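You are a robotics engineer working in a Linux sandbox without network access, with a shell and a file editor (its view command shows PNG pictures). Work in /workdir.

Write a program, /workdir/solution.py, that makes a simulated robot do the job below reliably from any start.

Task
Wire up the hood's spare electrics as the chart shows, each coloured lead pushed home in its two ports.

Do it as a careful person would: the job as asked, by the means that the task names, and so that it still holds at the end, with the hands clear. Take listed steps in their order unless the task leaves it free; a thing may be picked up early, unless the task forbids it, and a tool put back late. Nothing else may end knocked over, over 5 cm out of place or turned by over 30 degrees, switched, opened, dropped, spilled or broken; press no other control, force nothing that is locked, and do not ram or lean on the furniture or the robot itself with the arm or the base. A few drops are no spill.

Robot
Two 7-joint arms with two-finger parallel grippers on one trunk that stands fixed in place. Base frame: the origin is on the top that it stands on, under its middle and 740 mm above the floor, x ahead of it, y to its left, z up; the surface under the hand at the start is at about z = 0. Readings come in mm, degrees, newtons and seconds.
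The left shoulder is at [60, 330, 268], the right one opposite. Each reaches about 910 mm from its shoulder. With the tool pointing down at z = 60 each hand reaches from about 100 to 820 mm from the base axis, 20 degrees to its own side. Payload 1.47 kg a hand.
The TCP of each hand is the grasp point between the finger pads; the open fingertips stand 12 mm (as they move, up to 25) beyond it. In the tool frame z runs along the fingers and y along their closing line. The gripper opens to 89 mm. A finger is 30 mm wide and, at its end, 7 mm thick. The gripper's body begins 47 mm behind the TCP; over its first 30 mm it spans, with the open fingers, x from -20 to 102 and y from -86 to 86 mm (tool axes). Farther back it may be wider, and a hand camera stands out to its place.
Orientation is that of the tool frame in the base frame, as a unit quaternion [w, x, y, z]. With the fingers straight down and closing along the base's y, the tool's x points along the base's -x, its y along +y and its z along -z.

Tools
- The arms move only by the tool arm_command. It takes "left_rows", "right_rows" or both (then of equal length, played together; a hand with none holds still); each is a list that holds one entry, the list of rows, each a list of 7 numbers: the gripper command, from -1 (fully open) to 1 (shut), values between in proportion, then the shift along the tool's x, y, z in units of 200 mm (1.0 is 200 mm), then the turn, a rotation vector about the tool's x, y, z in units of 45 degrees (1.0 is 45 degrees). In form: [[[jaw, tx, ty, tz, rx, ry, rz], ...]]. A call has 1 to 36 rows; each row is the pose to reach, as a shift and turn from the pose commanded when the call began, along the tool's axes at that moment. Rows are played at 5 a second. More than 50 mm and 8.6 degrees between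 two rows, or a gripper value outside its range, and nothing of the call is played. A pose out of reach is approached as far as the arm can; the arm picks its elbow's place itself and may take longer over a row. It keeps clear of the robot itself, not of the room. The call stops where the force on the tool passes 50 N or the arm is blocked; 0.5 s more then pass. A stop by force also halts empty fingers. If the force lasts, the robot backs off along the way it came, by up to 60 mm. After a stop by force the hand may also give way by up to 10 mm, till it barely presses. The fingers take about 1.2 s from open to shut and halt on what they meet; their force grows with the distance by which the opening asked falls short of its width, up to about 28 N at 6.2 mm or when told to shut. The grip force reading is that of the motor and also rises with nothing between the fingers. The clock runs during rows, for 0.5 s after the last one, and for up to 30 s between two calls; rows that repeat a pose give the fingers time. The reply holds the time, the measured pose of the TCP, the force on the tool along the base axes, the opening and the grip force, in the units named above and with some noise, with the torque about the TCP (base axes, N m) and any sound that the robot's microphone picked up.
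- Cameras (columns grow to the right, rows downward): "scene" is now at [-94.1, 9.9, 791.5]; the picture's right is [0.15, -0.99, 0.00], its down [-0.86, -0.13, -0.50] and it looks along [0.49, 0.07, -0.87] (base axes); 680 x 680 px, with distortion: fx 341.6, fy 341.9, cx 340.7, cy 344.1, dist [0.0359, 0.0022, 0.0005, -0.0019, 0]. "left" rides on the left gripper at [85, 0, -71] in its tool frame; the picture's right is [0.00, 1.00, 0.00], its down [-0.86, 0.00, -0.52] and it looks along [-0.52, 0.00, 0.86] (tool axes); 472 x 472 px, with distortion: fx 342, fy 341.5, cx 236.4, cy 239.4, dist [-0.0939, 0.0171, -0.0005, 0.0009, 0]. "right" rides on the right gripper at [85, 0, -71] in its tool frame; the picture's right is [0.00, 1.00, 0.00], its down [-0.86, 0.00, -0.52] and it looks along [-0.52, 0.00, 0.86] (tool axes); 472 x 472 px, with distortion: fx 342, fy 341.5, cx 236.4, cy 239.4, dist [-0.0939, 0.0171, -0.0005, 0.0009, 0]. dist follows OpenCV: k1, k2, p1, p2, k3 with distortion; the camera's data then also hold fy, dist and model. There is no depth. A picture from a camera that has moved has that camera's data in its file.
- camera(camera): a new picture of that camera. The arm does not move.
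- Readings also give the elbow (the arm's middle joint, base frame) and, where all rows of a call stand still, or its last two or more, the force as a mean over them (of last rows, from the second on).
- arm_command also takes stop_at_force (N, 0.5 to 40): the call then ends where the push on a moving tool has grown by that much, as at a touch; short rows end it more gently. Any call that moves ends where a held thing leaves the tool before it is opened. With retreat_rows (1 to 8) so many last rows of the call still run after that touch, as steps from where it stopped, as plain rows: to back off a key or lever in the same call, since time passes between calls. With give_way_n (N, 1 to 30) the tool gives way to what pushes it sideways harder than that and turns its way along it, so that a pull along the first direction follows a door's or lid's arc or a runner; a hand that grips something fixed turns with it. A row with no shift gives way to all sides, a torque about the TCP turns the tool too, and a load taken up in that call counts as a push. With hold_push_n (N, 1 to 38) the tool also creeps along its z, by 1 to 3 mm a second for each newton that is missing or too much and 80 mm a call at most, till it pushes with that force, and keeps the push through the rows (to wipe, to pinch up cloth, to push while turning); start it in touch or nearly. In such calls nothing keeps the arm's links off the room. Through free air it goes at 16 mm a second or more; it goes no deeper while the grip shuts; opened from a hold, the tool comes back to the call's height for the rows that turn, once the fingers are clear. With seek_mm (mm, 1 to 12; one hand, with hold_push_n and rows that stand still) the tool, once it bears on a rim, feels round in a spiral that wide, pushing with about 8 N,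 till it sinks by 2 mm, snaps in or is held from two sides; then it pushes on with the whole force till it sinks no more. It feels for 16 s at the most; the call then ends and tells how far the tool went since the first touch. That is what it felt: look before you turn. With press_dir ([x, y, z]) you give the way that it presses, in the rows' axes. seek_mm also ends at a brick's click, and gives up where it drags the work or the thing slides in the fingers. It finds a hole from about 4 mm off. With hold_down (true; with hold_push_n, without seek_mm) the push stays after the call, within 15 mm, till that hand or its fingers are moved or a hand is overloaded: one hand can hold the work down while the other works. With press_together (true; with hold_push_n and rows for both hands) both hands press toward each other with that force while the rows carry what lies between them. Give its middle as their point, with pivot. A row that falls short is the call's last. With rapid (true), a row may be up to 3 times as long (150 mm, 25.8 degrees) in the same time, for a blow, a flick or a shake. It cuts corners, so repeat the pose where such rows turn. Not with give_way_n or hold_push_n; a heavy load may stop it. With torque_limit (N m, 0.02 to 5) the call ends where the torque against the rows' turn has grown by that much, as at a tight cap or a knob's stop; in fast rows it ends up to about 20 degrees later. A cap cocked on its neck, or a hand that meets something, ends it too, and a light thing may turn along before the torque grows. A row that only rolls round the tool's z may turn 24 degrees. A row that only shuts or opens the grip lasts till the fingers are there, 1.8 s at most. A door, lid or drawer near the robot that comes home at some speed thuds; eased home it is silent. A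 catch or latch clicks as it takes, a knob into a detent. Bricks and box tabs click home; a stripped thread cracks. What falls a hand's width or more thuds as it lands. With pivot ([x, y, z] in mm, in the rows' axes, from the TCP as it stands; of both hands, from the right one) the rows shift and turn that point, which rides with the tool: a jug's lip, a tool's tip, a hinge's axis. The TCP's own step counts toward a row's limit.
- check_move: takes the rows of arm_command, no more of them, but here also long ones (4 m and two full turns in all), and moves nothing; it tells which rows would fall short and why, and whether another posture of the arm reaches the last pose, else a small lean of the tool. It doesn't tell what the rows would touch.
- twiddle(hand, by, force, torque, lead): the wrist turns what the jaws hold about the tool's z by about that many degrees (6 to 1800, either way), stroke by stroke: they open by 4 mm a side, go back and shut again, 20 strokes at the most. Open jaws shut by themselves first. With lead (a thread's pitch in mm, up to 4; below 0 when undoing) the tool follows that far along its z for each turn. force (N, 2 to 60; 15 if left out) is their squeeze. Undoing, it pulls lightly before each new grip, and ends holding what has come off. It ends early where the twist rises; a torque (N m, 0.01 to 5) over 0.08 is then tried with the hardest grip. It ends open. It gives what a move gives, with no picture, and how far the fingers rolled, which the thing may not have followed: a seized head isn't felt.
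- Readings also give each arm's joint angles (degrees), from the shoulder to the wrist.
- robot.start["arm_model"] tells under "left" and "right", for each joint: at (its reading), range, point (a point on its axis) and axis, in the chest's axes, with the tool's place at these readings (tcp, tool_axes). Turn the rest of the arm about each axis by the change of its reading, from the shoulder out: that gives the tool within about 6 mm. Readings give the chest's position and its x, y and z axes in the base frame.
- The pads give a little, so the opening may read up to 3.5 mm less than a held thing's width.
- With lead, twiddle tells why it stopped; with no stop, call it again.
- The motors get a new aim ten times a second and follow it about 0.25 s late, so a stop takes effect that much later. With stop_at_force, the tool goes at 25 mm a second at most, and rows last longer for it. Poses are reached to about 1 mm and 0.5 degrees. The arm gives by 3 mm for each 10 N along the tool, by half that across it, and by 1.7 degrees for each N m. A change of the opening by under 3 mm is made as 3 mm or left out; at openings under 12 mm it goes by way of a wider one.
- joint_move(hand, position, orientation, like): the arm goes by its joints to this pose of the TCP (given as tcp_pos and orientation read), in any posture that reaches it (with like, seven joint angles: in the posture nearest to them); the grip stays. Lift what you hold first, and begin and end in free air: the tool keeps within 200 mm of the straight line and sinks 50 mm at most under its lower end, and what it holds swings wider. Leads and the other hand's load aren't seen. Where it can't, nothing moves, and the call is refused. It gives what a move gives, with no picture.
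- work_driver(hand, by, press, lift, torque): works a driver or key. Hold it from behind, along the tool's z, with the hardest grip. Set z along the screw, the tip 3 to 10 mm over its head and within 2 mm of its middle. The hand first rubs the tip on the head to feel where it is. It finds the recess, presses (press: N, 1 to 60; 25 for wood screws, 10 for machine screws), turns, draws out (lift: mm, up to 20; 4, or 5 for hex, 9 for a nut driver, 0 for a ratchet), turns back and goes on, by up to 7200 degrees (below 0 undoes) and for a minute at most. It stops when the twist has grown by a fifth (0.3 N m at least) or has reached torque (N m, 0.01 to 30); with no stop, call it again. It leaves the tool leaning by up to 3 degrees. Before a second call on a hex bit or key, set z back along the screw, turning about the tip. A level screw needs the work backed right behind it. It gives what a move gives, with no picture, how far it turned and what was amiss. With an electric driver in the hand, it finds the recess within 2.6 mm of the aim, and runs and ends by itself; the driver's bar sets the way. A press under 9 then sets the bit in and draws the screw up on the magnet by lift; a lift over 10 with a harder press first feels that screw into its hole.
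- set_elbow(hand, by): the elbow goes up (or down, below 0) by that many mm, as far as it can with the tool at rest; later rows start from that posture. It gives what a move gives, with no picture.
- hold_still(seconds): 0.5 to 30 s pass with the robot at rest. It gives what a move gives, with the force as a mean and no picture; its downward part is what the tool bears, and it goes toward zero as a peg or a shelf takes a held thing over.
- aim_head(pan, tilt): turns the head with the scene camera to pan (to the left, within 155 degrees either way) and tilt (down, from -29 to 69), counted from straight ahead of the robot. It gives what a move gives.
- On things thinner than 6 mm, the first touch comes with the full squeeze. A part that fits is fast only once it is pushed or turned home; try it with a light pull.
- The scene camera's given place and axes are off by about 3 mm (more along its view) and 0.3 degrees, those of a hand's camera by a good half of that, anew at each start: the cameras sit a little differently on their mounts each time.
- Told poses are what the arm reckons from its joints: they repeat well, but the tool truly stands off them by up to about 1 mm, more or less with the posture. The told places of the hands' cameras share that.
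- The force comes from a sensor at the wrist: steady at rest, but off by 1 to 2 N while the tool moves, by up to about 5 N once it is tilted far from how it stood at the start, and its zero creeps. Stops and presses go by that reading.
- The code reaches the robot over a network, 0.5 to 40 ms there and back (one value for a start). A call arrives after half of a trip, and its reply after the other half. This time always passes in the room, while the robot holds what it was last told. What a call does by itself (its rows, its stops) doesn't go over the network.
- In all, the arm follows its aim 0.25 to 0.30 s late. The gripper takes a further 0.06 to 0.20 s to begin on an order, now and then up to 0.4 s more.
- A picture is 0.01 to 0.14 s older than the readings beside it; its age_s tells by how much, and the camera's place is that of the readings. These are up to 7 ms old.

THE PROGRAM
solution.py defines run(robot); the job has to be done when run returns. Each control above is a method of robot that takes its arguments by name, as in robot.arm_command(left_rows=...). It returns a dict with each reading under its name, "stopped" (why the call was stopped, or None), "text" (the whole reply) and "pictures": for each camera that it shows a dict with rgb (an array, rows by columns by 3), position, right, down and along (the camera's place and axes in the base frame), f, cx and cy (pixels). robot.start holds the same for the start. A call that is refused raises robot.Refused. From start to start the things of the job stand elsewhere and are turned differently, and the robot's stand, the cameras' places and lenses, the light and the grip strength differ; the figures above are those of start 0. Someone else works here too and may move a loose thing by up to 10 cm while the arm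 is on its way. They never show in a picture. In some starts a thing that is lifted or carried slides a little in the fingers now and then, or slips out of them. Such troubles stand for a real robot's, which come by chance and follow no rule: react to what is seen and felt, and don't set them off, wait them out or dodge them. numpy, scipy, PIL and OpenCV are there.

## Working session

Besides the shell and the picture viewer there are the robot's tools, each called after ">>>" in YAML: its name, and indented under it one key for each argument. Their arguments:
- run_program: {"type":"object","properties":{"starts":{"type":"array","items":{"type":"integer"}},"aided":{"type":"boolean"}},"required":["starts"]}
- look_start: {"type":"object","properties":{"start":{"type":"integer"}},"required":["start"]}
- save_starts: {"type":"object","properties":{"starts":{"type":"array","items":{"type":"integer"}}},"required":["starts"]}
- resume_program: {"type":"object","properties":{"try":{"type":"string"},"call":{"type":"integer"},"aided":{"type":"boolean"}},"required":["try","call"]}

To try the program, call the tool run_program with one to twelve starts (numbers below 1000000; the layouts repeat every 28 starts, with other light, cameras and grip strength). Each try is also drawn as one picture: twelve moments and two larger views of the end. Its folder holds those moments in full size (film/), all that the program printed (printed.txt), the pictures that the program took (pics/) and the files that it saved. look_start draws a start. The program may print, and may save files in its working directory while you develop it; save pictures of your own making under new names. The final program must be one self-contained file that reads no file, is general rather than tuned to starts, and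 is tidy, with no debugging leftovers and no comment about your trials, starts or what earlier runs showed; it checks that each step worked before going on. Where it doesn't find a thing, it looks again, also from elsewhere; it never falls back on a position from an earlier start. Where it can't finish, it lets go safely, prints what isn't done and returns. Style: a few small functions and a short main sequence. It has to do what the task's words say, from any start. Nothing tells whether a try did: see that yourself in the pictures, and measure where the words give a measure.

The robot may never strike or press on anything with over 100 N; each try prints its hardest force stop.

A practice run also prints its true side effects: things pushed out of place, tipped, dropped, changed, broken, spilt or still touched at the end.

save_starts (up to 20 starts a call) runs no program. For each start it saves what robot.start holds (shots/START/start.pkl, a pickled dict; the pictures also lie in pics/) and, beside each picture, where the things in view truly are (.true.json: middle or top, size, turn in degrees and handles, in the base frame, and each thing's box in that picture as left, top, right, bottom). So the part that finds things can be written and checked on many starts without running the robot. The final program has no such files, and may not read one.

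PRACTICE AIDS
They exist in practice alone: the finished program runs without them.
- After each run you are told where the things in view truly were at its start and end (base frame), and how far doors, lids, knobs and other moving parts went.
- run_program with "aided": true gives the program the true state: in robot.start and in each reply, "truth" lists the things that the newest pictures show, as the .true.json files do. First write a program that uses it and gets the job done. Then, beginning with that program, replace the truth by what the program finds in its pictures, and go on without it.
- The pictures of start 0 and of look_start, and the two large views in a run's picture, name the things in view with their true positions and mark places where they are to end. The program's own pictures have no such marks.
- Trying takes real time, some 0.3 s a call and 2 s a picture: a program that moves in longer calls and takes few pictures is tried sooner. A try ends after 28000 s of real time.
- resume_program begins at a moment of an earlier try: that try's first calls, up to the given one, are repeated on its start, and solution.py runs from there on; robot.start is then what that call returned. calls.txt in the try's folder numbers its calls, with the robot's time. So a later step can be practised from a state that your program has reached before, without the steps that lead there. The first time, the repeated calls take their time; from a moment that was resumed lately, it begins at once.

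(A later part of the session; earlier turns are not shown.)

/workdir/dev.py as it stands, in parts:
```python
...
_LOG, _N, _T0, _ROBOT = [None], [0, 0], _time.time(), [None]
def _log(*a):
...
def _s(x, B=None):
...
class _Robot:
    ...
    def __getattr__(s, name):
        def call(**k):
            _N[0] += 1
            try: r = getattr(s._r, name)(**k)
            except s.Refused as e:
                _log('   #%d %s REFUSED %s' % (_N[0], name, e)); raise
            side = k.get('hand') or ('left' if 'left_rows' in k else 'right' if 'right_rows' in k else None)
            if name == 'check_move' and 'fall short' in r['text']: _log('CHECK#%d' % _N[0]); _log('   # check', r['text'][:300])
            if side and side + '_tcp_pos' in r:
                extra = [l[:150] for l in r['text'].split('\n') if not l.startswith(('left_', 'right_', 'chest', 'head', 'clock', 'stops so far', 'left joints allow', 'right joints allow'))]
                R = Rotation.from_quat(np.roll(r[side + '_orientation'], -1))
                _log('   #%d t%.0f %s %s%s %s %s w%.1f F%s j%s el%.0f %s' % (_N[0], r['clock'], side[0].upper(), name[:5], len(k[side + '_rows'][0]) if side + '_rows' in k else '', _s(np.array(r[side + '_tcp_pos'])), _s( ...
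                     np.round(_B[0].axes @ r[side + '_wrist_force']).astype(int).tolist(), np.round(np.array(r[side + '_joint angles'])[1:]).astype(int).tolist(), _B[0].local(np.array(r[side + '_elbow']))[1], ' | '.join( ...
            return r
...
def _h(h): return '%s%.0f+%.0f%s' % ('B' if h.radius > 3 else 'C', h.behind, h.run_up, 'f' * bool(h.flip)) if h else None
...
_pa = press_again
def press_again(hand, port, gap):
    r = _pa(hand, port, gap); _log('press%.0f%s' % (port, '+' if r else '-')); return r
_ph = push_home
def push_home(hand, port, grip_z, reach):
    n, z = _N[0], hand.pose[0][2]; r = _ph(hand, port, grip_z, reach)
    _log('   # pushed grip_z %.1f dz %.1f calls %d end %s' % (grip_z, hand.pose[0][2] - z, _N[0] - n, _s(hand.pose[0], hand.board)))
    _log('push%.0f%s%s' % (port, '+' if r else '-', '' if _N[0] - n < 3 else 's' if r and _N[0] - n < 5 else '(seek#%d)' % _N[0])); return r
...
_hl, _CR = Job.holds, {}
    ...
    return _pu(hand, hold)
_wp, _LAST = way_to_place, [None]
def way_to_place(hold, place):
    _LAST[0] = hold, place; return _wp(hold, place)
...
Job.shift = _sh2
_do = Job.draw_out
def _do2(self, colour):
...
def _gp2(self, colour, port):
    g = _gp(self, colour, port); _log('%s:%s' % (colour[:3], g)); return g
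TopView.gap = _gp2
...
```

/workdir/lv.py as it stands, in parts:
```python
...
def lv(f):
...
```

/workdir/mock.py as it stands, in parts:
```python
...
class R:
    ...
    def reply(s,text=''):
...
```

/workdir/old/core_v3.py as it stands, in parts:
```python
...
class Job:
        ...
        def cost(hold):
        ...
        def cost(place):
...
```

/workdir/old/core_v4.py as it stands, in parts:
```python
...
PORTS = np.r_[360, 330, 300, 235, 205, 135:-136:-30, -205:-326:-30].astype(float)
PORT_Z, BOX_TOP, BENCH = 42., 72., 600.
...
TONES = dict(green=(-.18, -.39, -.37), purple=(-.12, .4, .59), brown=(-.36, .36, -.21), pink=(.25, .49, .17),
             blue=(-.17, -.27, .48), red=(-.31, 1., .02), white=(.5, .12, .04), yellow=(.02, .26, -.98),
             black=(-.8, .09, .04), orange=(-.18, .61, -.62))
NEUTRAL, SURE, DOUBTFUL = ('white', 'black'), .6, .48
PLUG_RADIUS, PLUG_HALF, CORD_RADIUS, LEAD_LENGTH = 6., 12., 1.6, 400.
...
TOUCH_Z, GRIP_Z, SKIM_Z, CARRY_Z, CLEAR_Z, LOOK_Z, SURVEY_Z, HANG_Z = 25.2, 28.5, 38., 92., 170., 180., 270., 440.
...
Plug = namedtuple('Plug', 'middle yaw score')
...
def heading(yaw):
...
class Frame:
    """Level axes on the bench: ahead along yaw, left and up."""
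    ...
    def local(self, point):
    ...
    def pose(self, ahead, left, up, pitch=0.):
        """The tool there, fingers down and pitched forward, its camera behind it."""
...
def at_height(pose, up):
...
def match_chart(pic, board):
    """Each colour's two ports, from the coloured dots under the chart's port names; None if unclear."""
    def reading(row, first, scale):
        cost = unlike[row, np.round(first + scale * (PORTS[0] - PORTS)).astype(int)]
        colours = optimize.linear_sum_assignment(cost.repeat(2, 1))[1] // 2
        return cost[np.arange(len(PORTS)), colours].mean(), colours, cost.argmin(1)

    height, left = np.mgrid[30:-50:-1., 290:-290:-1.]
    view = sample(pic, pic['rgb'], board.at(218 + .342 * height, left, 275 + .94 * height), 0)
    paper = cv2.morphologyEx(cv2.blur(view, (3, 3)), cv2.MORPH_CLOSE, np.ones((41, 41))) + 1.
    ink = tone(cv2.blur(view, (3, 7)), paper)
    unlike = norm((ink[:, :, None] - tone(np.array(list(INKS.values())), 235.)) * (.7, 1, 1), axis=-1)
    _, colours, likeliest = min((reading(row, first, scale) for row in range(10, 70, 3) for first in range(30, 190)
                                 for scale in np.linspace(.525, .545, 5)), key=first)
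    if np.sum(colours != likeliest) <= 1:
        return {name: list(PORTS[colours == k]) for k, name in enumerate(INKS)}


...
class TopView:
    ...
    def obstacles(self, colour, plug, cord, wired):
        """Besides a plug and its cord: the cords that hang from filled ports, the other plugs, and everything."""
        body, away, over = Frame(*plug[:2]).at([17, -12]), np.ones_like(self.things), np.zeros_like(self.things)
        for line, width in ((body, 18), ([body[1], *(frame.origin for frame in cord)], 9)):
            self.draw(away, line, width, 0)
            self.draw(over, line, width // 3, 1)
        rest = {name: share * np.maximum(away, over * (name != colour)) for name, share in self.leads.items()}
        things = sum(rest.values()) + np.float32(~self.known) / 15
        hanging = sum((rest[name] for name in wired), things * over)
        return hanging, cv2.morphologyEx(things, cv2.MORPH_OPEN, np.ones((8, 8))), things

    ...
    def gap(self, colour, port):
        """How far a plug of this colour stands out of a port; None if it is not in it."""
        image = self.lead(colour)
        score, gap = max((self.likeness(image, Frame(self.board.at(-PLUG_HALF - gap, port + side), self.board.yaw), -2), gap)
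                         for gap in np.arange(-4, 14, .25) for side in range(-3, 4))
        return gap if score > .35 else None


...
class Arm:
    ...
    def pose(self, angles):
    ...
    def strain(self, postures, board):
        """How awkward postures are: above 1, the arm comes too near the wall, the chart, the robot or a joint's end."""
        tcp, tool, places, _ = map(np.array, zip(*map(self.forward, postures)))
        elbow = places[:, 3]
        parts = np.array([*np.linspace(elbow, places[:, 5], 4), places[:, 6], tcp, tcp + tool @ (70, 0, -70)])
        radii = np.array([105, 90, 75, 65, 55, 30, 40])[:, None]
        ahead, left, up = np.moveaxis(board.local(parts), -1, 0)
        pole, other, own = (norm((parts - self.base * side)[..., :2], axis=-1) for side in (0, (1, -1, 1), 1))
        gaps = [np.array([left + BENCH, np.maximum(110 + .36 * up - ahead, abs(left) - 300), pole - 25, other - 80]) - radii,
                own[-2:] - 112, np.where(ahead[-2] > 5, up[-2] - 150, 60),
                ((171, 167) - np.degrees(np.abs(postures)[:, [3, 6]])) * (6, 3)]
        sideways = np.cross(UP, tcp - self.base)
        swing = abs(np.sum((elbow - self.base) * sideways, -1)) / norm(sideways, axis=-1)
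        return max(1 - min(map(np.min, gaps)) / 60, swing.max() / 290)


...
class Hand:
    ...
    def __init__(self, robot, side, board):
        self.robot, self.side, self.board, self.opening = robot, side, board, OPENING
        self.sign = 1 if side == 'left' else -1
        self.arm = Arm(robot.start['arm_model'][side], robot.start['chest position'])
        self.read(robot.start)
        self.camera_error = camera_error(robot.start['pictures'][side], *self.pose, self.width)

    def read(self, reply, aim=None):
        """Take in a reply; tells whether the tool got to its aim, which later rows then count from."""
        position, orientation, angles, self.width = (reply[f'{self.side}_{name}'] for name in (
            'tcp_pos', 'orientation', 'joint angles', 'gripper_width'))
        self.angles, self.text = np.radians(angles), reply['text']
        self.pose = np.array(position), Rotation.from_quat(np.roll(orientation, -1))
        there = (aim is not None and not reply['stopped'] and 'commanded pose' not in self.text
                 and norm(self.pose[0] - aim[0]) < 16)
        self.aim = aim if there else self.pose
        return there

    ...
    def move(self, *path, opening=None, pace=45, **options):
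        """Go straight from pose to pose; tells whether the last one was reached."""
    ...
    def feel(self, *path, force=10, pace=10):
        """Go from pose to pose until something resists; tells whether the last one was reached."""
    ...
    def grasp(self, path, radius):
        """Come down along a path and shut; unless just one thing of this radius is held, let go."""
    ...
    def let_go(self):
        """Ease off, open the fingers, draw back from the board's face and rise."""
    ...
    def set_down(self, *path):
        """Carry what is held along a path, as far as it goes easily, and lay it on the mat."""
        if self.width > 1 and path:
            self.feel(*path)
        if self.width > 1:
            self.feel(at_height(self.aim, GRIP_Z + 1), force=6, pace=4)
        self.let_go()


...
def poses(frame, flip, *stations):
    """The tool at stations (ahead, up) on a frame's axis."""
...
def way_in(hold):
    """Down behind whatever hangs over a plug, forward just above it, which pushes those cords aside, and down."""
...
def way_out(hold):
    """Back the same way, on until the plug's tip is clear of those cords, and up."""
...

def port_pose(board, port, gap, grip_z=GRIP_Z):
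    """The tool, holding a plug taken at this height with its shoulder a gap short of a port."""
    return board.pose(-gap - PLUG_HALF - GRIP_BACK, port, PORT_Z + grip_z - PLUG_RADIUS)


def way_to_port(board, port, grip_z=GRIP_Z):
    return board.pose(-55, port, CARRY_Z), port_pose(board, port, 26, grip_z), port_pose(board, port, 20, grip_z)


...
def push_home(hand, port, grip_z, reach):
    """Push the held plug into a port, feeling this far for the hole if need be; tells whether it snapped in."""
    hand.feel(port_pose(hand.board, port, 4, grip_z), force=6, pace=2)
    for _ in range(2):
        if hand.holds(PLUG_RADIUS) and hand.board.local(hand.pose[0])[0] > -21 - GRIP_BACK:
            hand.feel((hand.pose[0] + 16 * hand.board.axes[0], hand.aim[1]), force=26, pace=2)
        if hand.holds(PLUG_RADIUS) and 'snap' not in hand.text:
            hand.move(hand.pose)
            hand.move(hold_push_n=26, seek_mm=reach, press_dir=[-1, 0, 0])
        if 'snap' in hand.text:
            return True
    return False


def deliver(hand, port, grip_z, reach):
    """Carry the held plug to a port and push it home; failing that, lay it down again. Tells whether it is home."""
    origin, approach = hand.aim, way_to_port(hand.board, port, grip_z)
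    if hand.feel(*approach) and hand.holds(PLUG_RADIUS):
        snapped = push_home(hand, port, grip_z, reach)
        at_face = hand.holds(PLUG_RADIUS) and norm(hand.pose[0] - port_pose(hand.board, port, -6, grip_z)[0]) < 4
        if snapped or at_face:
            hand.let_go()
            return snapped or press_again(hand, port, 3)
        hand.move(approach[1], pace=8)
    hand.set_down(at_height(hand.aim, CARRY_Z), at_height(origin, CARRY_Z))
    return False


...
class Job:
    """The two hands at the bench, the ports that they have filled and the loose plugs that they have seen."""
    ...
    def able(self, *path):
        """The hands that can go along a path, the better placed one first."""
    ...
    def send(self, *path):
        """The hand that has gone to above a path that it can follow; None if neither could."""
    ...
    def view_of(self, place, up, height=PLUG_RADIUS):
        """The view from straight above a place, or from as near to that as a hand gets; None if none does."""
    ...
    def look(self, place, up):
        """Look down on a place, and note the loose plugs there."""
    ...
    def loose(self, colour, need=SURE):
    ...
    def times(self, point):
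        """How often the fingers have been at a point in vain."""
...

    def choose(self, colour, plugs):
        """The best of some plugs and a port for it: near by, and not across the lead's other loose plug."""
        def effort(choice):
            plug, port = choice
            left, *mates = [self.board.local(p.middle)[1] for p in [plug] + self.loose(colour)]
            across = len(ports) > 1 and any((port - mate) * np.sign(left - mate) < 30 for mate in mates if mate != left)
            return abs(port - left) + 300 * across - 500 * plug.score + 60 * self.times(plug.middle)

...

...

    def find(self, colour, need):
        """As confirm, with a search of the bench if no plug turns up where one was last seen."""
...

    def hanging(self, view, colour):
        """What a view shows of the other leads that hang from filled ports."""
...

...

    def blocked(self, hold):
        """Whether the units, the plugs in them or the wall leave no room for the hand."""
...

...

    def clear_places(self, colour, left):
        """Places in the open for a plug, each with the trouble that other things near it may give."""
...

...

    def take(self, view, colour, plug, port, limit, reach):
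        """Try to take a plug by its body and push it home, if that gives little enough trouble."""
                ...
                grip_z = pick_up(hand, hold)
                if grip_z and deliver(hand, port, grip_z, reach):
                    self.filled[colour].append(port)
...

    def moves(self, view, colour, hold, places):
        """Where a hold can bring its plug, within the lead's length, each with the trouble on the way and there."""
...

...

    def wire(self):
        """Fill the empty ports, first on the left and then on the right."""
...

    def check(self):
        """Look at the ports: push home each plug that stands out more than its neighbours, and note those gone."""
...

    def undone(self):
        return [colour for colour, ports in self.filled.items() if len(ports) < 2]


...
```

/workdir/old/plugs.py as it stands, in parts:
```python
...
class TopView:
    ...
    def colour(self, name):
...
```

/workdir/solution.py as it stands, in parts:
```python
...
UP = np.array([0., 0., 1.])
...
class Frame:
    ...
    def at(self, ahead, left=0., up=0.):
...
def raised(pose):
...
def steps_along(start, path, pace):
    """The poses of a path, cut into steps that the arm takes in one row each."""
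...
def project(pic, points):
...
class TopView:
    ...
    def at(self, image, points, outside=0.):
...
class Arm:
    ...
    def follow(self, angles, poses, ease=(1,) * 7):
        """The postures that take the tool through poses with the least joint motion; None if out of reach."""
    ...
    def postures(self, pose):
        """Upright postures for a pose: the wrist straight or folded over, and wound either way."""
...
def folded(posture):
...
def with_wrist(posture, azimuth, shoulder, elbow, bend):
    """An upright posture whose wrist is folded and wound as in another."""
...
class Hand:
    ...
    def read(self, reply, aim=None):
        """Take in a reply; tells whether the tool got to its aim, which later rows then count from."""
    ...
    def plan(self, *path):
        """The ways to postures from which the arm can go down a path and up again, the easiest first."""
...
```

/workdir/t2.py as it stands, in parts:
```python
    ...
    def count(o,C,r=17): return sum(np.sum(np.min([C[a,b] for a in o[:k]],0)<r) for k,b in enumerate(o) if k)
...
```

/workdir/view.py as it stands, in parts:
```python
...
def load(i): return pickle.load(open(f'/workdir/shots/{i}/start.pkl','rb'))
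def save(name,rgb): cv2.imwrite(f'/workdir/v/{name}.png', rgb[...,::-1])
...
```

```bash
cd /workdir && grep -h -B4 '^press.*+' runs/015*/log.txt | grep -v grasp | head -0; python - <<'EOF'
import re,glob
for f in sorted(glob.glob('runs/015*/log.txt')):
    L=open(f).read().split('\n')
    for i,l in enumerate(L):
        if re.match(r'press.*\+',l):
            j=max(k for k in range(i) if L[k].endswith('grasp+'))
            print(f[9:17],l,re.sub(r'j\[.*el-?\d+','',L[j-1][3:70]),'|',re.sub(r'j\[.*el-?\d+','',L[j+1])[3:200])
EOF
```

```text
start102 press-235+ #1128 t1720 R arm_c1 [-23.3, -235.3, 62.6] y-0 w12.1 F[0, 1, 0] j[2 | #1129 t1723 R arm_c8 [-20.0, -235.0, 61.3] y-0 w11.5 F[-24, 3, 5]  
start102 press135+ #1146 t1739 R arm_c1 [-23.2, 135.0, 62.9] y-0 w12.1 F[-1, 0, 0] j[4 | #1147 t1741 R arm_c8 [-19.9, 135.2, 61.7] y0 w12.1 F[-24, -5, 6]  
start105 press-205+ #1127 t1792 R arm_c1 [-22.4, -205.8, 62.0] y0 w11.9 F[0, 0, 1] j[28 | #1128 t1794 R arm_c8 [-19.3, -205.7, 61.4] y0 w11.9 F[-22, -2, 6]  
start105 press-45+ #1141 t1808 R arm_c1 [-22.7, -45.8, 62.3] y-0 w11.6 F[-1, -1, 1] j[ | #1142 t1811 R arm_c8 [-19.5, -45.4, 61.6] y-0 w11.6 F[-21, -6, 7]  
start105 press-205+ #1598 t2435 R arm_c1 [-22.9, -205.7, 62.4] y-0 w11.9 F[-1, -2, 1] j | #1599 t2437 R arm_c8 [-19.3, -205.8, 61.3] y-0 w11.6 F[-21, -3, 5]  
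start105 press-45+ #1612 t2452 R arm_c1 [-23.4, -45.5, 62.0] y-0 w11.6 F[-1, -1, 1] j[ | #1613 t2454 R arm_c8 [-18.9, -45.4, 61.0] y-0 w11.6 F[-22, -6, 5]  
start84/ press-325+ #1448 t2285 R arm_c1 [-24.0, -325.6, 62.8] y-0 w12.1 F[0, 1, 1] j[2 | #1449 t2288 R arm_c8 [-21.0, -325.3, 62.1] y-0 w11.5 F[-24, 0, 8]  
start84/ press-205+ #1458 t2298 R arm_c1 [-24.9, -205.1, 62.4] y-0 w11.5 F[0, 0, 1] j[3 | #1459 t2301 R arm_c9 [-22.0, -205.1, 61.6] y0 w11.5 F[-25, -1, 6]  
start88/ press-75+ #448 t899 R arm_c1 [-23.7, -74.3, 61.8] y-0 w12.0 F[-1, -6, 1] j[45 | #449 t902 R arm_c9 [-17.2, -74.8, 60.7] y-0 w11.6 F[-23, -8, 4]  heard: snap
start88/ press-45+ #641 t1296 R arm_c1 [-24.8, -45.4, 63.2] y-0 w12.0 F[-1, 0, 0] j[-4 | #642 t1298 R arm_c9 [-18.7, -45.7, 62.1] y-0 w12.0 F[-22, -1, 5]  heard: snap
start88/ press-205+ #838 t1628 R arm_c1 [-23.0, -206.1, 62.2] y-0 w12.0 F[1, 1, 0] j[27 | #839 t1630 R arm_c8 [-19.8, -205.8, 61.3] y-0 w11.6 F[-22, -1, 5]  
start91/ press45+ #435 t822 L arm_c1 [-25.3, 44.8, 63.2] y0 w11.7 F[0, 1, 1] j[58, 34 | #436 t824 L arm_c8 [-21.5, 44.4, 61.6] y0 w11.7 F[-24, 8, 5]  
start91/ press-45+ #1230 t2104 R arm_c1 [-24.7, -45.4, 62.8] y0 w12.1 F[0, 3, -1] j[35 | #1231 t2106 R arm_c8 [-21.0, -45.0, 61.5] y0 w12.1 F[-21, 1, 4]  
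start91/ press-45+ #1593 t2682 R arm_c1 [-24.6, -45.3, 62.1] y0 w12.1 F[1, 3, -1] j[34 | #1594 t2684 R arm_c8 [-21.2, -45.0, 61.4] y0 w12.1 F[-20, 1, 4]  
start91/ press45+ #1609 t2708 R arm_c1 [-25.0, 44.9, 63.1] y0 w12.1 F[-1, 3, 0] j[16, | #1610 t2710 R arm_c8 [-22.6, 45.0, 61.0] y0 w11.7 F[-22, 0, 7]  
start91/ press-205+ #1847 t3065 R arm_c1 [-25.6, -205.4, 62.6] y0 w12.1 F[0, 3, -1] j[2 | #1848 t3068 R arm_c8 [-21.7, -205.2, 61.2] y0 w11.7 F[-21, 3, 4]  hardest press of base, trunk or arm so far: 52 N
start91/ press-45+ #1861 t3082 R arm_c1 [-25.2, -45.3, 62.5] y0 w12.1 F[0, 3, -1] j[35 | #1862 t3084 R arm_c8 [-21.6, -45.1, 61.2] y0 w12.1 F[-20, 1, 3]  hardest press of base, trunk or arm so far: 52 N
start95/ press-205+ #956 t1780 R arm_c1 [-24.3, -204.5, 62.5] y-0 w11.6 F[2, 1, 1] j[31 | #957 t1782 R arm_c8 [-21.5, -204.6, 61.5] y0 w11.6 F[-21, -2, 8]  hardest press of base, trunk or arm so far: 31 N
```

```bash
cd /workdir && ls runs/015_start91/view* | tail -4; ls runs/015_start91/pics | tail -8; python - <<'EOF'
from lv import *
import glob
fs=sorted(glob.glob('runs/015_start91/view*.pkl'))[-4:]
ims=[]
for f in fs[1:3]:
    V=lv(f); a,v=np.mgrid[20:-70:-.2,170:-90:-.2]
    ims.append(cv2.remap(V.pic['rgb'],*np.moveaxis(project(V.pic,V.board.at(a,v,42)).astype(np.float32),-1,0),cv2.INTER_CUBIC))
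save('a',np.vstack(ims))
EOF
```

```text
runs/015_start91/view215.pkl
runs/015_start91/view216.pkl
runs/015_start91/view217.pkl
runs/015_start91/view218.pkl
979_right.json
979_right.png
983_right.json
983_right.png
987_right.json
987_right.png
991_right.json
991_right.png
```

View /workdir/v/a.png

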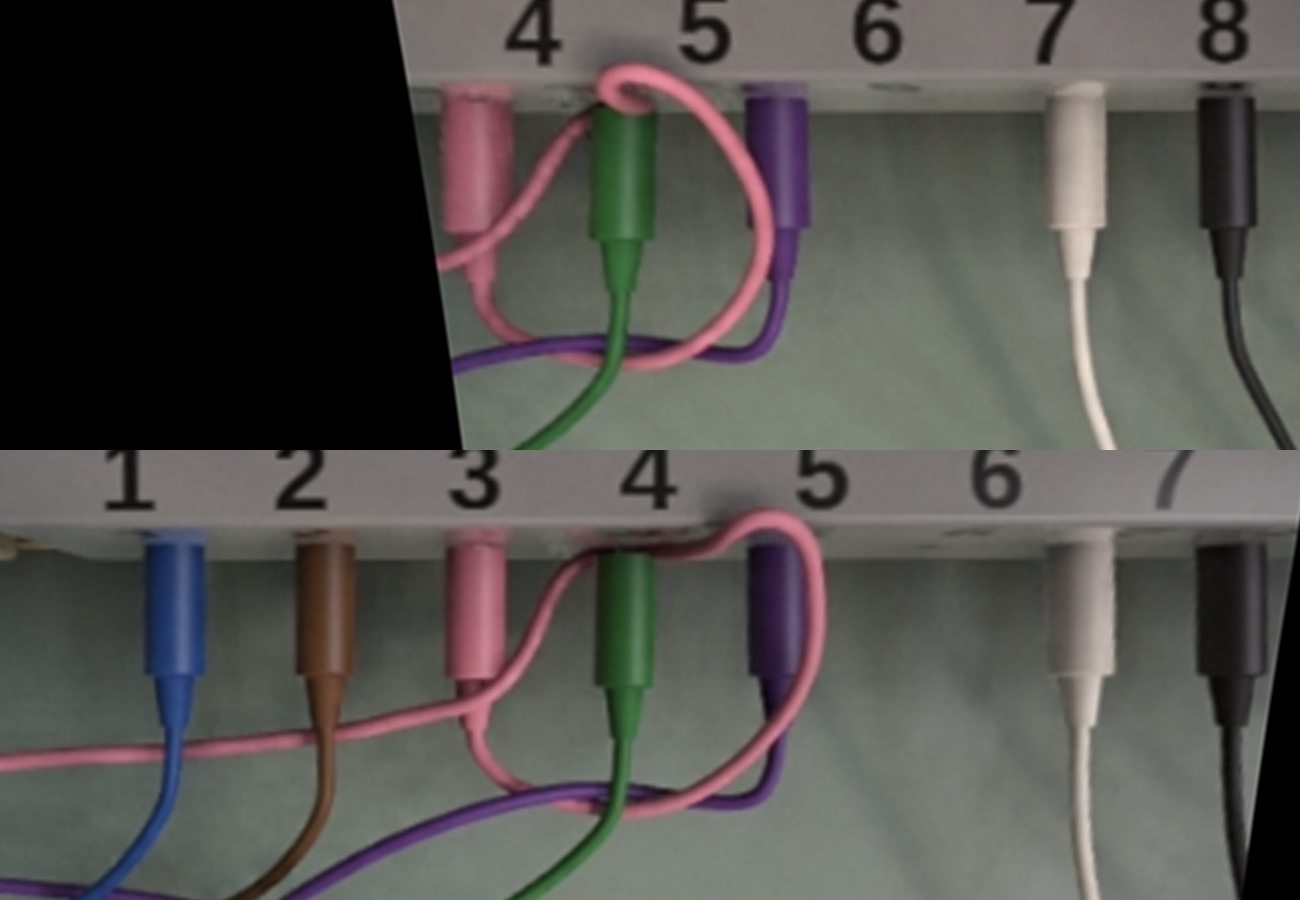

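```bash
cd /workdir && cp core.py old/core_v4.py && python - <<'EOF'
s=open('core.py').read()
def rep(a,b,n=1):
    global s
    assert s.count(a)==n,(s.count(a),a)
    s=s.replace(a,b)
def cut(a,b,new=''):
    global s
    i=s.index(a); j=s.index(b,i); s=s[:i]+new+s[j:]

# chart
rep("""        return cost[np.arange(len(PORTS)), colours].mean(), colours, cost.argmin(1)
""","""        return cost[:, colours].trace(), colours, cost[:, colours]
""")
cut("    _, colours, likeliest = min(","        return {name: list(PORTS","""    _, colours, cost = min((reading(row, start, scale) for row in range(10, 70, 3) for start in range(30, 190)
                            for scale in np.linspace(.525, .545, 5)), key=first)
    dearer = cost - cost.diagonal()[:, None]
    if (dearer + dearer.T)[colours[:, None] != colours].min() > .1:
""")
rep("def reading(row, first, scale):","def reading(row, start, scale):")
rep("np.round(first + scale * (PORTS[0] - PORTS))","np.round(start + scale * (PORTS[0] - PORTS))")

# obstacles
rep("return hanging, cv2.morphologyEx(things, cv2.MORPH_OPEN, np.ones((8, 8))), things",
    "return hanging, away * cv2.morphologyEx(self.things, cv2.MORPH_OPEN, np.ones((8, 8))), things")

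# wall
rep("""        gaps = [np.array([left + BENCH, np.maximum(110 + .36 * up - ahead, abs(left) - 300), pole - 25, other - 80]) - radii,
""","""        gaps = [np.array([np.maximum(110 + .36 * up - ahead, abs(left) - 300), pole - 25, other - 80]) - radii,
                left + BENCH - np.array([110, 115, 120, 125, 90, 60, 60])[:, None],
""")

# sounds
rep("""        self.sign = 1 if side == 'left' else -1
""","""        self.sign, self.seated = 1 if side == 'left' else -1, 0
""")
rep("""        self.angles, self.text = np.radians(angles), reply['text']
""","""        self.angles, self.heard = np.radians(angles), reply['text'].partition('heard:')[2].partition('\\n')[0]
        self.seated += self.heard.count('snap') - self.heard.count('pop')
""")
rep("'commanded pose' not in self.text","'commanded pose' not in reply['text']")
rep("'snap' not in hand.text","'snap' not in hand.heard")
rep("if 'snap' in hand.text:","if 'snap' in hand.heard:")

cut("def way_to_place(","def port_pose(",'''def hanging_over(place):
    """The tool, holding one end of a lead so high that the other end hangs free over a place."""
    return place.pose(50, 0, HANG_Z)


def way_to_lay(hold, near, far):
    """Up until a lead hangs free, and down again, so that its far plug comes to lie at one place and its near one at another."""
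    return way_out(hold) + poses(far, hold.flip, (50, HANG_Z)) + poses(near, hold.flip, (-min(hold.behind, 40), SKIM_Z + 8))


''')
rep("return board.pose(-55, port, CARRY_Z), port_pose","return board.pose(-55, port, CARRY_Z + 28), port_pose")

cut("def press_again(","def push_home(",'''def take_at_port(hand, port, gap):
    return hand.grasp([port_pose(hand.board, port, gap, GRIP_Z - 2)], PLUG_RADIUS)


def press_again(hand, port, gap):
    """Take hold of a plug that stands a gap out of its port and push it in; tells whether there was one."""
    if take_at_port(hand, port, gap + 1):
        hand.feel(port_pose(hand.board, port, -12, GRIP_Z - 2), force=26, pace=2)
        return True
    return False


''')
cut("        at_face = hand.holds(","    hand.set_down(at_height(hand.aim, CARRY_Z)",'''        if not snapped and norm(hand.pose[0] - port_pose(hand.board, port, -6, grip_z)[0]) < 4:
            hand.let_go()
            snapped = press_again(hand, port, 3) and 'snap' in hand.heard
        if snapped:
            hand.let_go()
            return True
        if hand.width < 16:
            hand.move(approach[1], pace=8)
''')
rep("""    hand.set_down(at_height(hand.aim, CARRY_Z), at_height(origin, CARRY_Z))
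""","""    hand.set_down(approach[0], at_height(origin, CARRY_Z))
""")
rep("""        if self.width > 1 and path:
            self.feel(*path)
        if self.width > 1:
""","""        if 1 < self.width < 16 and path:
            self.feel(*path)
        if 1 < self.width < 16:
""")

cut("    def choose(self","    def find(self",'''    def choices(self, colour, plugs):
        """Some plugs, the handiest first, each with a port: near by, and not across the lead's other loose plug."""
        def effort(choice):
            plug, port = choice
            left, *mates = [self.board.local(p.middle)[1] for p in [plug] + self.loose(colour)]
            across = len(ports) > 1 and any((port - mate) * np.sign(left - mate) < 30 for mate in mates if mate != left)
            return abs(port - left) + 300 * across - 500 * plug.score + 150 * self.times(plug.middle)

        ports = [port for port in self.chart[colour] if port not in self.filled[colour]]
        return sorted((min(product([plug], ports), key=effort) for plug in plugs), key=effort)

    def confirm(self, colour, need):
        """A close view of the handiest plug seen so far, from the side if it is hidden, and the plugs about it."""
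        for _ in range(3):
            for plug, _ in self.choices(colour, self.loose(colour, need))[:1]:
                self.sightings[colour] = [p for p in self.sightings[colour] if p is not plug]
                for aside in (0, 100, -100):
                    view = self.look(plug.middle - 20 * heading(plug.yaw) + aside * self.board.axes[1], LOOK_Z)
                    seen = [p for p in view.plugs(colour, self.filled[colour]) if p.score > need] if view else []
                    near = [p for p in seen if norm(p.middle - plug.middle) < 70]
                    if near:
                        return view, near
                    if seen:
                        break

''')
cut("    def hanging(self, view","    def blocked(self")
cut("    def clear_places(self","    def take(self",'''    def open_places(self, colour):
        """Places behind the finished cords, each with the trouble that the robot and other plugs near it may give."""
        crowd = [(hand.arm.base, 290) for hand in self.hands] + [(np.zeros(3), 230)] + [(p, 60) for p in self.tried]
        crowd += [(plug.middle, 90) for other in TONES if other != colour for plug in self.loose(other)]
        return [(sum(max(room - norm((point - other)[:2]), 0) for other, room in crowd), point)
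                for point in self.board.at(*np.mgrid[-250:-219:30, -330:331:30].reshape(2, -1))]

''')
rep("def take(self, view, colour, plug, port, limit, reach):","def take(self, view, colour, plug, port, limit):")
rep("if grip_z and deliver(hand, port, grip_z, reach):","if grip_z and deliver(hand, port, grip_z, min(5 + len(self.tried), 10)):")
cut("    def moves(self","    def wire(self",'''    def lay_out(self, colour, plug, limit):
        """Try to lift a loose lead clear of the others, by a plug or its cord, and lay it down in the open."""
        def effort(pair):
            (trouble, near), (more, far) = pair
            return trouble + more + abs(norm(near - far) - 170) / 2 + norm(near - self.board.at(0, np.mean(self.chart[colour]))) / 8

        pairs = sorted(permutations(self.open_places(colour), 2), key=effort)[:40:4]
        view = self.view_of(plug.middle - 85 * heading(plug.yaw), LOOK_Z + 30)
        holds = sorted(self.holds(view, colour, plug), key=lambda h: h[0] + .1 * h[1].behind) if view else []
        holds = (hold for trouble, hold in holds if trouble < limit and any(self.able(*way_in(hold), *way_out(hold))))
        for hold in islice(holds, 5):
            for ((_, near), (_, far)), turn in product(pairs, (0, 50, -50)):
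                places = [Frame(point, self.board.yaw + turn) for point in (near, far)]
                hand = self.send(*way_in(hold), *way_to_lay(hold, *places))
                if hand:
                    if hand.grasp(way_in(hold), hold.radius):
                        hand.set_down(*way_to_lay(hold, *places))
                        self.sightings[colour] = [Plug(place.origin, place.yaw, 1) for place in places]
                    self.tried += [plug.middle, hold.grip.at(-hold.run_up)]
                    return True
        return False

    def draw_out(self, colour):
        """Unplug a lead's one end, lift the whole lead clear, let its other end down in the open and plug in again."""
        def effort(choice):
            (trouble, point), goal = choice
            twisted = (self.board.local(point)[1] - goal) * (np.mean(self.chart[colour]) - goal) < 0
            return trouble + abs(norm(point - self.board.at(-55, goal)) - 250) / 2 + 40 * twisted

        port, = self.filled[colour]
        for (_, point), goal in sorted(product(self.open_places(colour), self.chart[colour]), key=effort)[:40]:
            lift = self.board.pose(-70, port, CLEAR_Z), hanging_over(Frame(point, self.board.yaw))
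            hand = self.send(port_pose(self.board, port, -1), *lift, *way_to_port(self.board, goal))
            if hand:
                if not take_at_port(hand, port, -1):
                    return False
                if hand.feel(port_pose(hand.board, port, 28, GRIP_Z - 2), force=38, pace=2) and hand.holds(PLUG_RADIUS):
                    goal = goal if hand.feel(*lift) else port
                    self.filled[colour] = [goal] * deliver(hand, goal, GRIP_Z - 2, 8)
                else:
                    hand.let_go()
                    self.filled[colour] = [port] * press_again(hand, port, 2)
                    hand.let_go()
                self.sightings[colour] = [Plug(point, self.board.yaw, 1)]
                self.tried.append(point + 20 * self.board.axes[0])
                return True
        return False

    def advance(self, colour, attempt):
        """Take the most promising next step with a lead; tells whether there was one."""
        found = self.find(colour, SURE)
        if not found and (attempt > 1 or not self.filled[colour]):
            found = self.find(colour, DOUBTFUL)
        view, plugs = found or (None, [])
        choices = self.choices(colour, plugs)
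        for limit in (40 + 40 * (attempt // 2), 300):
            if any(self.take(view, colour, plug, port, limit) for plug, port in choices):
                return True
            if self.draw_out(colour) if self.filled[colour] else any(self.lay_out(colour, plug, limit) for plug, _ in choices):
                return True
        return False

    def plug_in(self, colour):
        """Fill one more of a colour's ports; tells whether that was done."""
        self.tried, count = [], len(self.filled[colour])
        for attempt in range(8):
            if not self.advance(colour, attempt) or len(self.filled[colour]) > count:
                break
        return len(self.filled[colour]) > count

''')
cut("    def check(self","    def undone(self",'''    def gaps(self, colours):
        """How much farther than its neighbours each port's plug stands out; infinite where none is seen."""
        gaps = {}
        for group in np.split(PORTS[::-1], 4):
            view = self.view_of(self.board.at(-25, group.mean()), LOOK_Z, PORT_Z)
            seen = np.array([view.gap(colours[port], port) if view else np.inf for port in group])
            gaps.update(zip(group, seen - np.clip(np.median(seen), -3, 1)))
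        return gaps

    def check(self):
        """Push home each plug that stands out or may have been heard to pop out, and note those that are gone."""
        colours = {port: colour for colour, ports in self.chart.items() for port in ports}
        for port, gap in sorted(self.gaps(colours).items(), key=lambda item: -item[1]):
            filled, flush, seen = self.filled[colours[port]], gap < 1.5, gap < np.inf
            popped = sum(hand.seated for hand in self.hands) < sum(map(len, self.filled.values()))
            if (popped or not flush) if port in filled else seen:
                hand = self.send(port_pose(self.board, port, 10), port_pose(self.board, port, 0))
                pressed = hand and press_again(hand, port, max(gap, 0) if seen else 0)
                if pressed:
                    hand.let_go()
                filled[:] = [other for other in filled if other != port] + [port] * bool(pressed or flush)

''')
rep("None if it is not in it.","infinite if it is not in it.")
rep("return gap if score > .35 else None","return gap if score > .35 else np.inf")
open('core.py','w').write(s)

d=open('dev.py').read()
i=d.index("_wp, _LAST ="); j=d.index("_do = Job.draw_out")
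d=d[:i]+'''_wp, _LAST = way_to_lay, [None]
def way_to_lay(hold, near, far):
    _LAST[0] = hold, near, far; return _wp(hold, near, far)
_sh = Job.lay_out
def _sh2(self, colour, plug, limit):
    _log('LAY%d#%d' % (limit, _N[0])); t = _time.time(); r = _sh(self, colour, plug, limit)
    _log('v%d %s:%.0f->%s' % (_N[1], _h(_LAST[0][0]), _CR.get(_h(_LAST[0][0]), -1), _s(_LAST[0][1:])) if r else 'v%d none' % _N[1]); _log('   # took %.0f' % (_time.time() - t)); return r
Job.lay_out = _sh2
'''+d[j:]
d=d.replace("_log('%s:%s' % (colour[:3], g))","_log('%s' % g)")
d=d.replace("_log('press%.0f%s' % (port, '+' if r else '-'))","_log('press%.0f%s' % (port, '-' if not r else '+SNAP' if 'snap' in hand.heard else '+'))")
d=d.replace("            if side and side + '_tcp_pos' in r:","            if 'heard: pop' in r['text']: _log('pop')\n            if 'left the tool' in r['text']: _log('LOST#%d' % _N[0])\n            if 'leant' in r['text']: _log('LEANT#%d' % _N[0])\n            if side and side + '_tcp_pos' in r:")
open('dev.py','w').write(d)
EOF
python tc.py | sort | awk '{print $2}' | uniq -c; grep -h 'heard' runs/015*/log.txt | sed 's/.*heard/heard/' | cut -c1-60 | sort | uniq -c; grep -h 'snap' runs/015*/log.txt | grep -v 'heard: snap' | cut -c90-300 | head -3
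```

```text
     32 True
     13 heard: pop
      1 heard: pop | stopped in row 6 (right hand): the force on the
     71 heard: snap
      8 heard: snap | hardest press of base, trunk or arm so far: 31
      2 heard: snap | hardest press of base, trunk or arm so far: 47
     31 heard: snap | stopped in row 1 (left hand): it sank and bear
     38 heard: snap | stopped in row 1 (right hand): it sank and bea
      1 heard: snap | stopped in row 9 (left hand): the force on the
```

```bash
cd /workdir && sed -i 's/hand.set_down(approach\[0\], at_height(origin, CARRY_Z))/hand.set_down(at_height(hand.aim, CARRY_Z + 28), at_height(origin, CARRY_Z))/' core.py && cat > t11.py <<'EOF'
import core,pickle,sys,time
from core import *
from view import load
core.camera_error=lambda *a:np.zeros(3)
BS=pickle.load(open('boards.pkl','rb'))
CH=dict(blue=[330,135],brown=[360,105],pink=[205,75],green=[300,45],purple=[235,15],orange=[-15,-235],white=[-45,-205],black=[-75,-295],red=[-105,-265],yellow=[-135,-325])
def job(i):
    class R: start=load(i)
    core.find_board=lambda r:Frame(*BS[i]); J=Job(R); J.chart=CH
    for h in J.hands: h.angles=with_wrist(h.angles,0,-45,98,88)
    return J
if __name__=='__main__':
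  for i in map(int,sys.argv[1:]):
    J=job(i); out=[]; t=time.time()
    for c,ports in CH.items():
        for port in ports:
            J.filled={k:[] for k in TONES}; J.filled[c]=[port]; n=[0]; res=['%d:NONE'%port]
            def send(*path):
                n[0]+=1; h=next(J.able(*path),None)
                if h:
                    a=J.board.local(path[2][0]); res[0]='%d:%s%s%d(%.0f,%.0f)>%.0f'%(port,h.side[0],'F'*int(folded(h.plan(*path)[0][-1])),n[0],a[0]-50,a[1],J.board.local(path[-1][0])[1]); raise Stuck
            J.send=send
            try: J.draw_out(c)
            except Stuck: pass
            out.append(res[0])
    print(i,J.board.origin[:2].round(),'%.0fs'%(time.time()-t),' '.join(out))
EOF
(python t11.py 6 0 25 1 > /tmp/a.txt &  python t11.py 2 4 18 8 > /tmp/b.txt; wait); cat /tmp/a.txt /tmp/b.txt
```

```text
6 [461.  61.] 50s 330:NONE 135:l1(-220,-60)>135 360:NONE 105:l1(-220,-90)>105 205:r1(-220,30)>205 75:r1(-220,30)>205 300:NONE 45:l3(-220,-150)>45 235:NONE 15:l6(-250,30)>15 -15:r1(-220,-60)>-235 -235:r1(-220,-60)>-235 -45:r1(-220,-30)>-205 -205:r1(-220,-30)>-205 -75:r1(-220,-120)>-295 -295:r1(-220,-120)>-295 -105:r1(-220,-90)>-265 -265:r1(-220,-90)>-265 -135:l1(-220,-150)>-325 -325:l1(-220,-150)>-325
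0 [462.  12.] 25s 330:NONE 135:l4(-220,-60)>135 360:NONE 105:l3(-220,-90)>105 205:l1(-220,30)>205 75:l1(-220,30)>205 300:NONE 45:l6(-250,60)>45 235:r1(-220,60)>235 15:l1(-220,60)>235 -15:r1(-220,-60)>-235 -235:r1(-220,-60)>-235 -45:r1(-220,-30)>-205 -205:r1(-220,-30)>-205 -75:r6(-250,-90)>-75 -295:NONE -105:l1(-220,-90)>-265 -265:l1(-220,-90)>-265 -135:r7(-220,60)>-135 -325:NONE
25 [416.   5.] 25s 330:NONE 135:l4(-220,-60)>135 360:NONE 105:l3(-220,-90)>105 205:l1(-220,30)>205 75:l1(-220,30)>205 300:NONE 45:l1(-220,90)>300 235:l1(-220,60)>235 15:l1(-220,60)>235 -15:r1(-220,-60)>-235 -235:r1(-220,-60)>-235 -45:r1(-220,-30)>-205 -205:r1(-220,-30)>-205 -75:r1(-220,-90)>-295 -295:l1(-220,-90)>-295 -105:r1(-220,-90)>-265 -265:l1(-220,-90)>-265 -135:r5(-220,60)>-135 -325:NONE
1 [420. -36.] 30s 330:NONE 135:l1(-220,120)>330 360:NONE 105:l5(-220,120)>105 205:l1(-220,-0)>205 75:l1(-220,-0)>205 300:r1(-220,120)>300 45:l1(-220,120)>300 235:l1(-220,60)>235 15:l1(-220,60)>235 -15:r1(-220,-30)>-235 -235:l1(-220,-30)>-235 -45:r1(-220,-30)>-205 -205:r1(-220,-30)>-205 -75:r4(-220,120)>-75 -295:NONE -105:l1(-220,-60)>-265 -265:NONE -135:r4(-220,60)>-135 -325:NONE
2 [466. -84.] 45s 330:r1(-220,150)>330 135:l1(-220,150)>330 360:NONE 105:r1(-220,180)>360 205:l1(-220,30)>205 75:l1(-220,30)>205 300:l1(-220,120)>300 45:l1(-220,120)>300 235:l1(-220,60)>235 15:l1(-220,60)>235 -15:r7(-220,180)>-15 -235:NONE -45:r9(-220,150)>-45 -205:NONE -75:r2(-220,120)>-75 -295:NONE -105:r5(-220,90)>-105 -265:NONE -135:r1(-220,60)>-135 -325:NONE
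4 [ 469. -138.] 41s 330:l1(-220,150)>330 135:l1(-220,150)>330 360:l1(-250,210)>360 105:l1(-250,210)>360 205:l1(-250,60)>205 75:r1(-250,60)>205 300:l1(-250,210)>45 45:r1(-250,210)>45 235:r1(-220,210)>15 15:r1(-220,210)>15 -15:r3(-220,180)>-15 -235:NONE -45:r5(-220,150)>-45 -205:NONE -75:r1(-220,120)>-75 -295:NONE -105:l1(-250,60)>-105 -265:NONE -135:NONE -325:r36(-220,-300)>-325
18 [ 465. -191.] 49s 330:l1(-220,150)>330 135:l1(-220,150)>330 360:l1(-220,180)>360 105:l1(-220,180)>360 205:r1(-220,270)>75 75:r1(-220,270)>75 300:r1(-220,240)>45 45:r1(-220,240)>45 235:r1(-220,210)>15 15:r1(-220,210)>15 -15:r1(-220,180)>-15 -235:r26(-220,-330)>-235 -45:l1(-220,150)>-45 -205:NONE -75:NONE -295:r24(-220,-330)>-295 -105:NONE -265:r27(-220,-330)>-265 -135:NONE -325:r12(-220,-300)>-325
8 [390. -11.] 37s 330:NONE 135:l3(-220,-60)>135 360:NONE 105:l5(-220,-60)>105 205:l1(-220,30)>205 75:l1(-220,30)>205 300:r4(-220,60)>300 45:l15(-220,60)>45 235:r2(-220,60)>235 15:l17(-220,60)>15 -15:NONE -235:r8(-250,-210)>-235 -45:l21(-220,-30)>-205 -205:r12(-250,-180)>-205 -75:NONE -295:r8(-250,-210)>-295 -105:r1(-250,-270)>-105 -265:r9(-250,-210)>-265 -135:r1(-250,-300)>-135 -325:r1(-250,-300)>-135
```

```bash
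cd /workdir && cat > t12.py <<'EOF'
from t11 import *
def terms(self, postures, board):
        tcp, tool, places, _ = map(np.array, zip(*map(self.forward, postures)))
        elbow = places[:, 3]
        parts = np.array([*np.linspace(elbow, places[:, 5], 4), places[:, 6], tcp, tcp + tool @ (70, 0, -70)])
        radii = np.array([105, 90, 75, 65, 55, 30, 40])[:, None]
        ahead, left, up = np.moveaxis(board.local(parts), -1, 0)
        pole, other, own = (norm((parts - self.base * side)[..., :2], axis=-1) for side in (0, (1, -1, 1), 1))
        g=dict(chart=np.maximum(110 + .36 * up - ahead, abs(left) - 300)-radii,pole=pole-25-radii,other=other-80-radii,wall=left + BENCH - np.array([110, 115, 120, 125, 90, 60, 60])[:, None],own=own[-2:]-112,j4=(171-np.degrees(np.abs(postures)[:,3]))*6,j7=(167-np.degrees(np.abs(postures)[:,6]))*3)
        sideways = np.cross(UP, tcp - self.base)
        swing = abs(np.sum((elbow - self.base) * sideways, -1)) / norm(sideways, axis=-1)
        g['swing']=290-swing
        return ' '.join('%s:%.0f@%d/%d'%(k,v.min(),v.argmin()%len(postures),len(postures)) for k,v in g.items() if v.min()<0)
def why(J,path):
    top=raised(path[0])
    for h in J.hands:
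        for q in h.arm.postures(top):
            st=steps_along(top,[*path,raised(path[-1])],45); al=h.arm.follow(q,st)
            if al: r=terms(h.arm,al,J.board) or 'OK'
            else:
                k=next(k for k in range(1,len(st)+1) if not h.arm.follow(q,st[:k])); r='reach %d/%d %s %s'%(k,len(st),J.board.local(st[k-1][0]).round(),np.degrees((h.arm.follow(q,st[:k-1]) or [q])[-1]).round())
            print('  ',h.side,np.degrees(q).round().astype(int),r)
if __name__=='__main__':
  for i,port,pt,goal in ((0,330,(-220,60),135),(0,-325,(-220,-90),-135),(2,-235,(-220,60),-15),(18,-105,(-220,150),-105)):
    J=job(i); B=J.board; print(i,port)
    why(J,[port_pose(B,port,-1),B.pose(-70,port,CLEAR_Z),hanging_over(Frame(B.at(*pt),B.yaw)),*way_to_port(B,goal)])
EOF
python t12.py
```

```text
0 330
   left [  35  -16  -36  140  -12   53 -172] j7:-21@0/29
   left [-24 -14  22 141   6  52 173] pole:-92@23/29 j7:-22@0/29
   left [-19  16  21 108 173 -57   5] reach 15/29 [-170.   60.  440.] [-20.  12.  77.  82. 169. -95.  56.]
   left [  16   16  -21  108 -173  -57   -8] reach 15/29 [-170.   60.  440.] [ 105.   11.  -74.   82. -170.  -95.   33.]
0 -325
   right [  20  -13  -17  140   -5   52 -174] j7:-24@0/29
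   right [-37 -15  38 140  12  53 173] pole:-90@25/29 j7:-23@0/29
   right [-15  17  21 107 173 -58   9] reach 15/29 [-170.  -90.  440.] [-23.  11.  78.  83. 169. -95.  54.]
   right [  20   17  -21  107 -173  -58   -5] reach 15/29 [-170.  -90.  440.] [ 109.   13.  -82.   83. -167.  -95.   28.]
2 -235
   right [  22  -12  -20  139   -5   52 -175] j7:-23@0/30
   right [-28 -13  28 139   8  52 175] pole:-92@21/30 j7:-24@0/30
   right [-16  17  21 106 173 -58   8] reach 15/30 [-160.   30.  413.] [-13.  18.  76.  83. 163. -93.  61.]
   right [  19   17  -21  106 -173  -58   -6] reach 15/30 [-160.   30.  413.] [ 102.   19.  -79.   83. -161.  -93.   24.]
18 -105
   right [  24  -12  -19  139   -5   52 -172] j7:-24@26/31
   right [ 121   24 -119  138   25   57  165] pole:-84@21/31 j7:-24@14/31 swing:-0@26/31
   right [-12  17  21 106 173 -58  11] reach 14/31 [-159.  122.  410.] [-21.  14.  78.  87. 166. -90.  56.]
   right [  22   17  -21  106 -173  -58   -3] reach 14/31 [-159.  122.  410.] [ 106.   16.  -81.   87. -165.  -91.   25.]
```

```bash
cd /workdir && cat > t13.py <<'EOF'
from t12 import *
for i,port,pt,goal in ((0,330,(-220,60),135),(2,-235,(-220,60),-15),(18,-105,(-220,150),-105),(8,360,(-220,60),105),(6,360,(-220,0),105)):
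    J=job(i); B=J.board
    for pitch in (25,45):
      for turn in (0,-35*np.sign(port)):
        path=[port_pose(B,port,-1),B.pose(-70,port,CLEAR_Z),Frame(B.at(*pt),B.yaw+turn).pose(40,0,HANG_Z,pitch),*way_to_port(B,goal)]
        print(i,port,pitch,turn,[(h.side,len(h.plan(*path))) for h in J.able(*path)])
        if pitch==45 and not any(J.able(*path)): why(J,path)
EOF
python t13.py
```

```text
0 330 25 0 [('left', 1)]
0 330 25 -35 [('left', 2)]
0 330 45 0 []
   left [  35  -16  -36  140  -12   53 -172] j7:-21@0/29
   left [-24 -14  22 141   6  52 173] pole:-92@24/29 j7:-24@13/29 swing:-7@13/29
   left [-19  16  21 108 173 -57   5] reach 22/29 [-71. 126. 160.] [-113.   -5.  149.  116.  175.  -51.   40.]
   left [  16   16  -21  108 -173  -57   -8] pole:-3@14/29
0 330 45 -35 [('left', 2)]
2 -235 25 0 [('right', 1)]
2 -235 25 35 [('right', 1)]
2 -235 45 0 []
   right [  22  -12  -20  139   -5   52 -175] j7:-23@0/30
   right [-28 -13  28 139   8  52 175] pole:-87@22/30 j7:-24@0/30 swing:-7@13/30
   right [-16  17  21 106 173 -58   8] reach 23/30 [-71.  -6. 160.] [-129.  -11.  171.  108.  173.  -54.   46.]
   right [  19   17  -21  106 -173  -58   -6] pole:-21@15/30
2 -235 45 35 [('right', 1)]
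18 -105 25 0 [('right', 2)]
18 -105 25 35 [('right', 2)]
18 -105 45 0 [('right', 1)]
18 -105 45 35 [('right', 2)]
8 360 25 0 []
8 360 25 -35 []
8 360 45 0 []
   left [  10 -105   30  174   31  110 -122] reach 2/30 [-20. 360. 100.] [  16. -111.   38.  180.   38.  111. -119.]
   left [ 88 -41 -16 160 168 -60 127] reach 13/30 [-147.  150.  359.] [ 92.  12.  -7.  94. 161. -93. 132.]
   left [  29  -41   16  160 -168  -60   80] reach 13/30 [-147.  150.  359.] [ -39.  -32.   97.   93. -175.  -90.  102.]
   right [  84   21    0  100    0   60 -141] pole:-22@5/30 other:-17@2/30 j7:-23@26/30
8 360 45 -35 []
   left [  10 -105   30  174   31  110 -122] reach 2/30 [-20. 360. 100.] [  16. -111.   38.  180.   38.  111. -119.]
   left [ 88 -41 -16 160 168 -60 127] reach 16/30 [-187.   37.  440.] [109.  33. -40.  57. 160. -94.  86.]
   left [  29  -41   16  160 -168  -60   80] reach 16/30 [-187.   37.  440.] [ -60.  -44.  103.   56. -174.  -93.   70.]
   right [  84   21    0  100    0   60 -141] pole:-22@5/30 other:-17@2/30 j7:-15@26/30
6 360 25 0 [('left', 1)]
6 360 25 -35 [('left', 2)]
6 360 45 0 []
   left [-130   23  119  138  -24   56 -174] j7:-22@0/31
   left [-13 -11   0 139   0  52 167] pole:-90@24/31 j7:-17@16/31 swing:-6@15/31
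   left [-30  18  21 105 173 -58  -6] reach 24/31 [-71.  92. 160.] [-118.   -3.  154.  117.  173.  -51.   40.]
   left [   4   18  -21  105 -173  -58  -20] pole:-27@21/31
6 360 45 -35 [('left', 1)]
```

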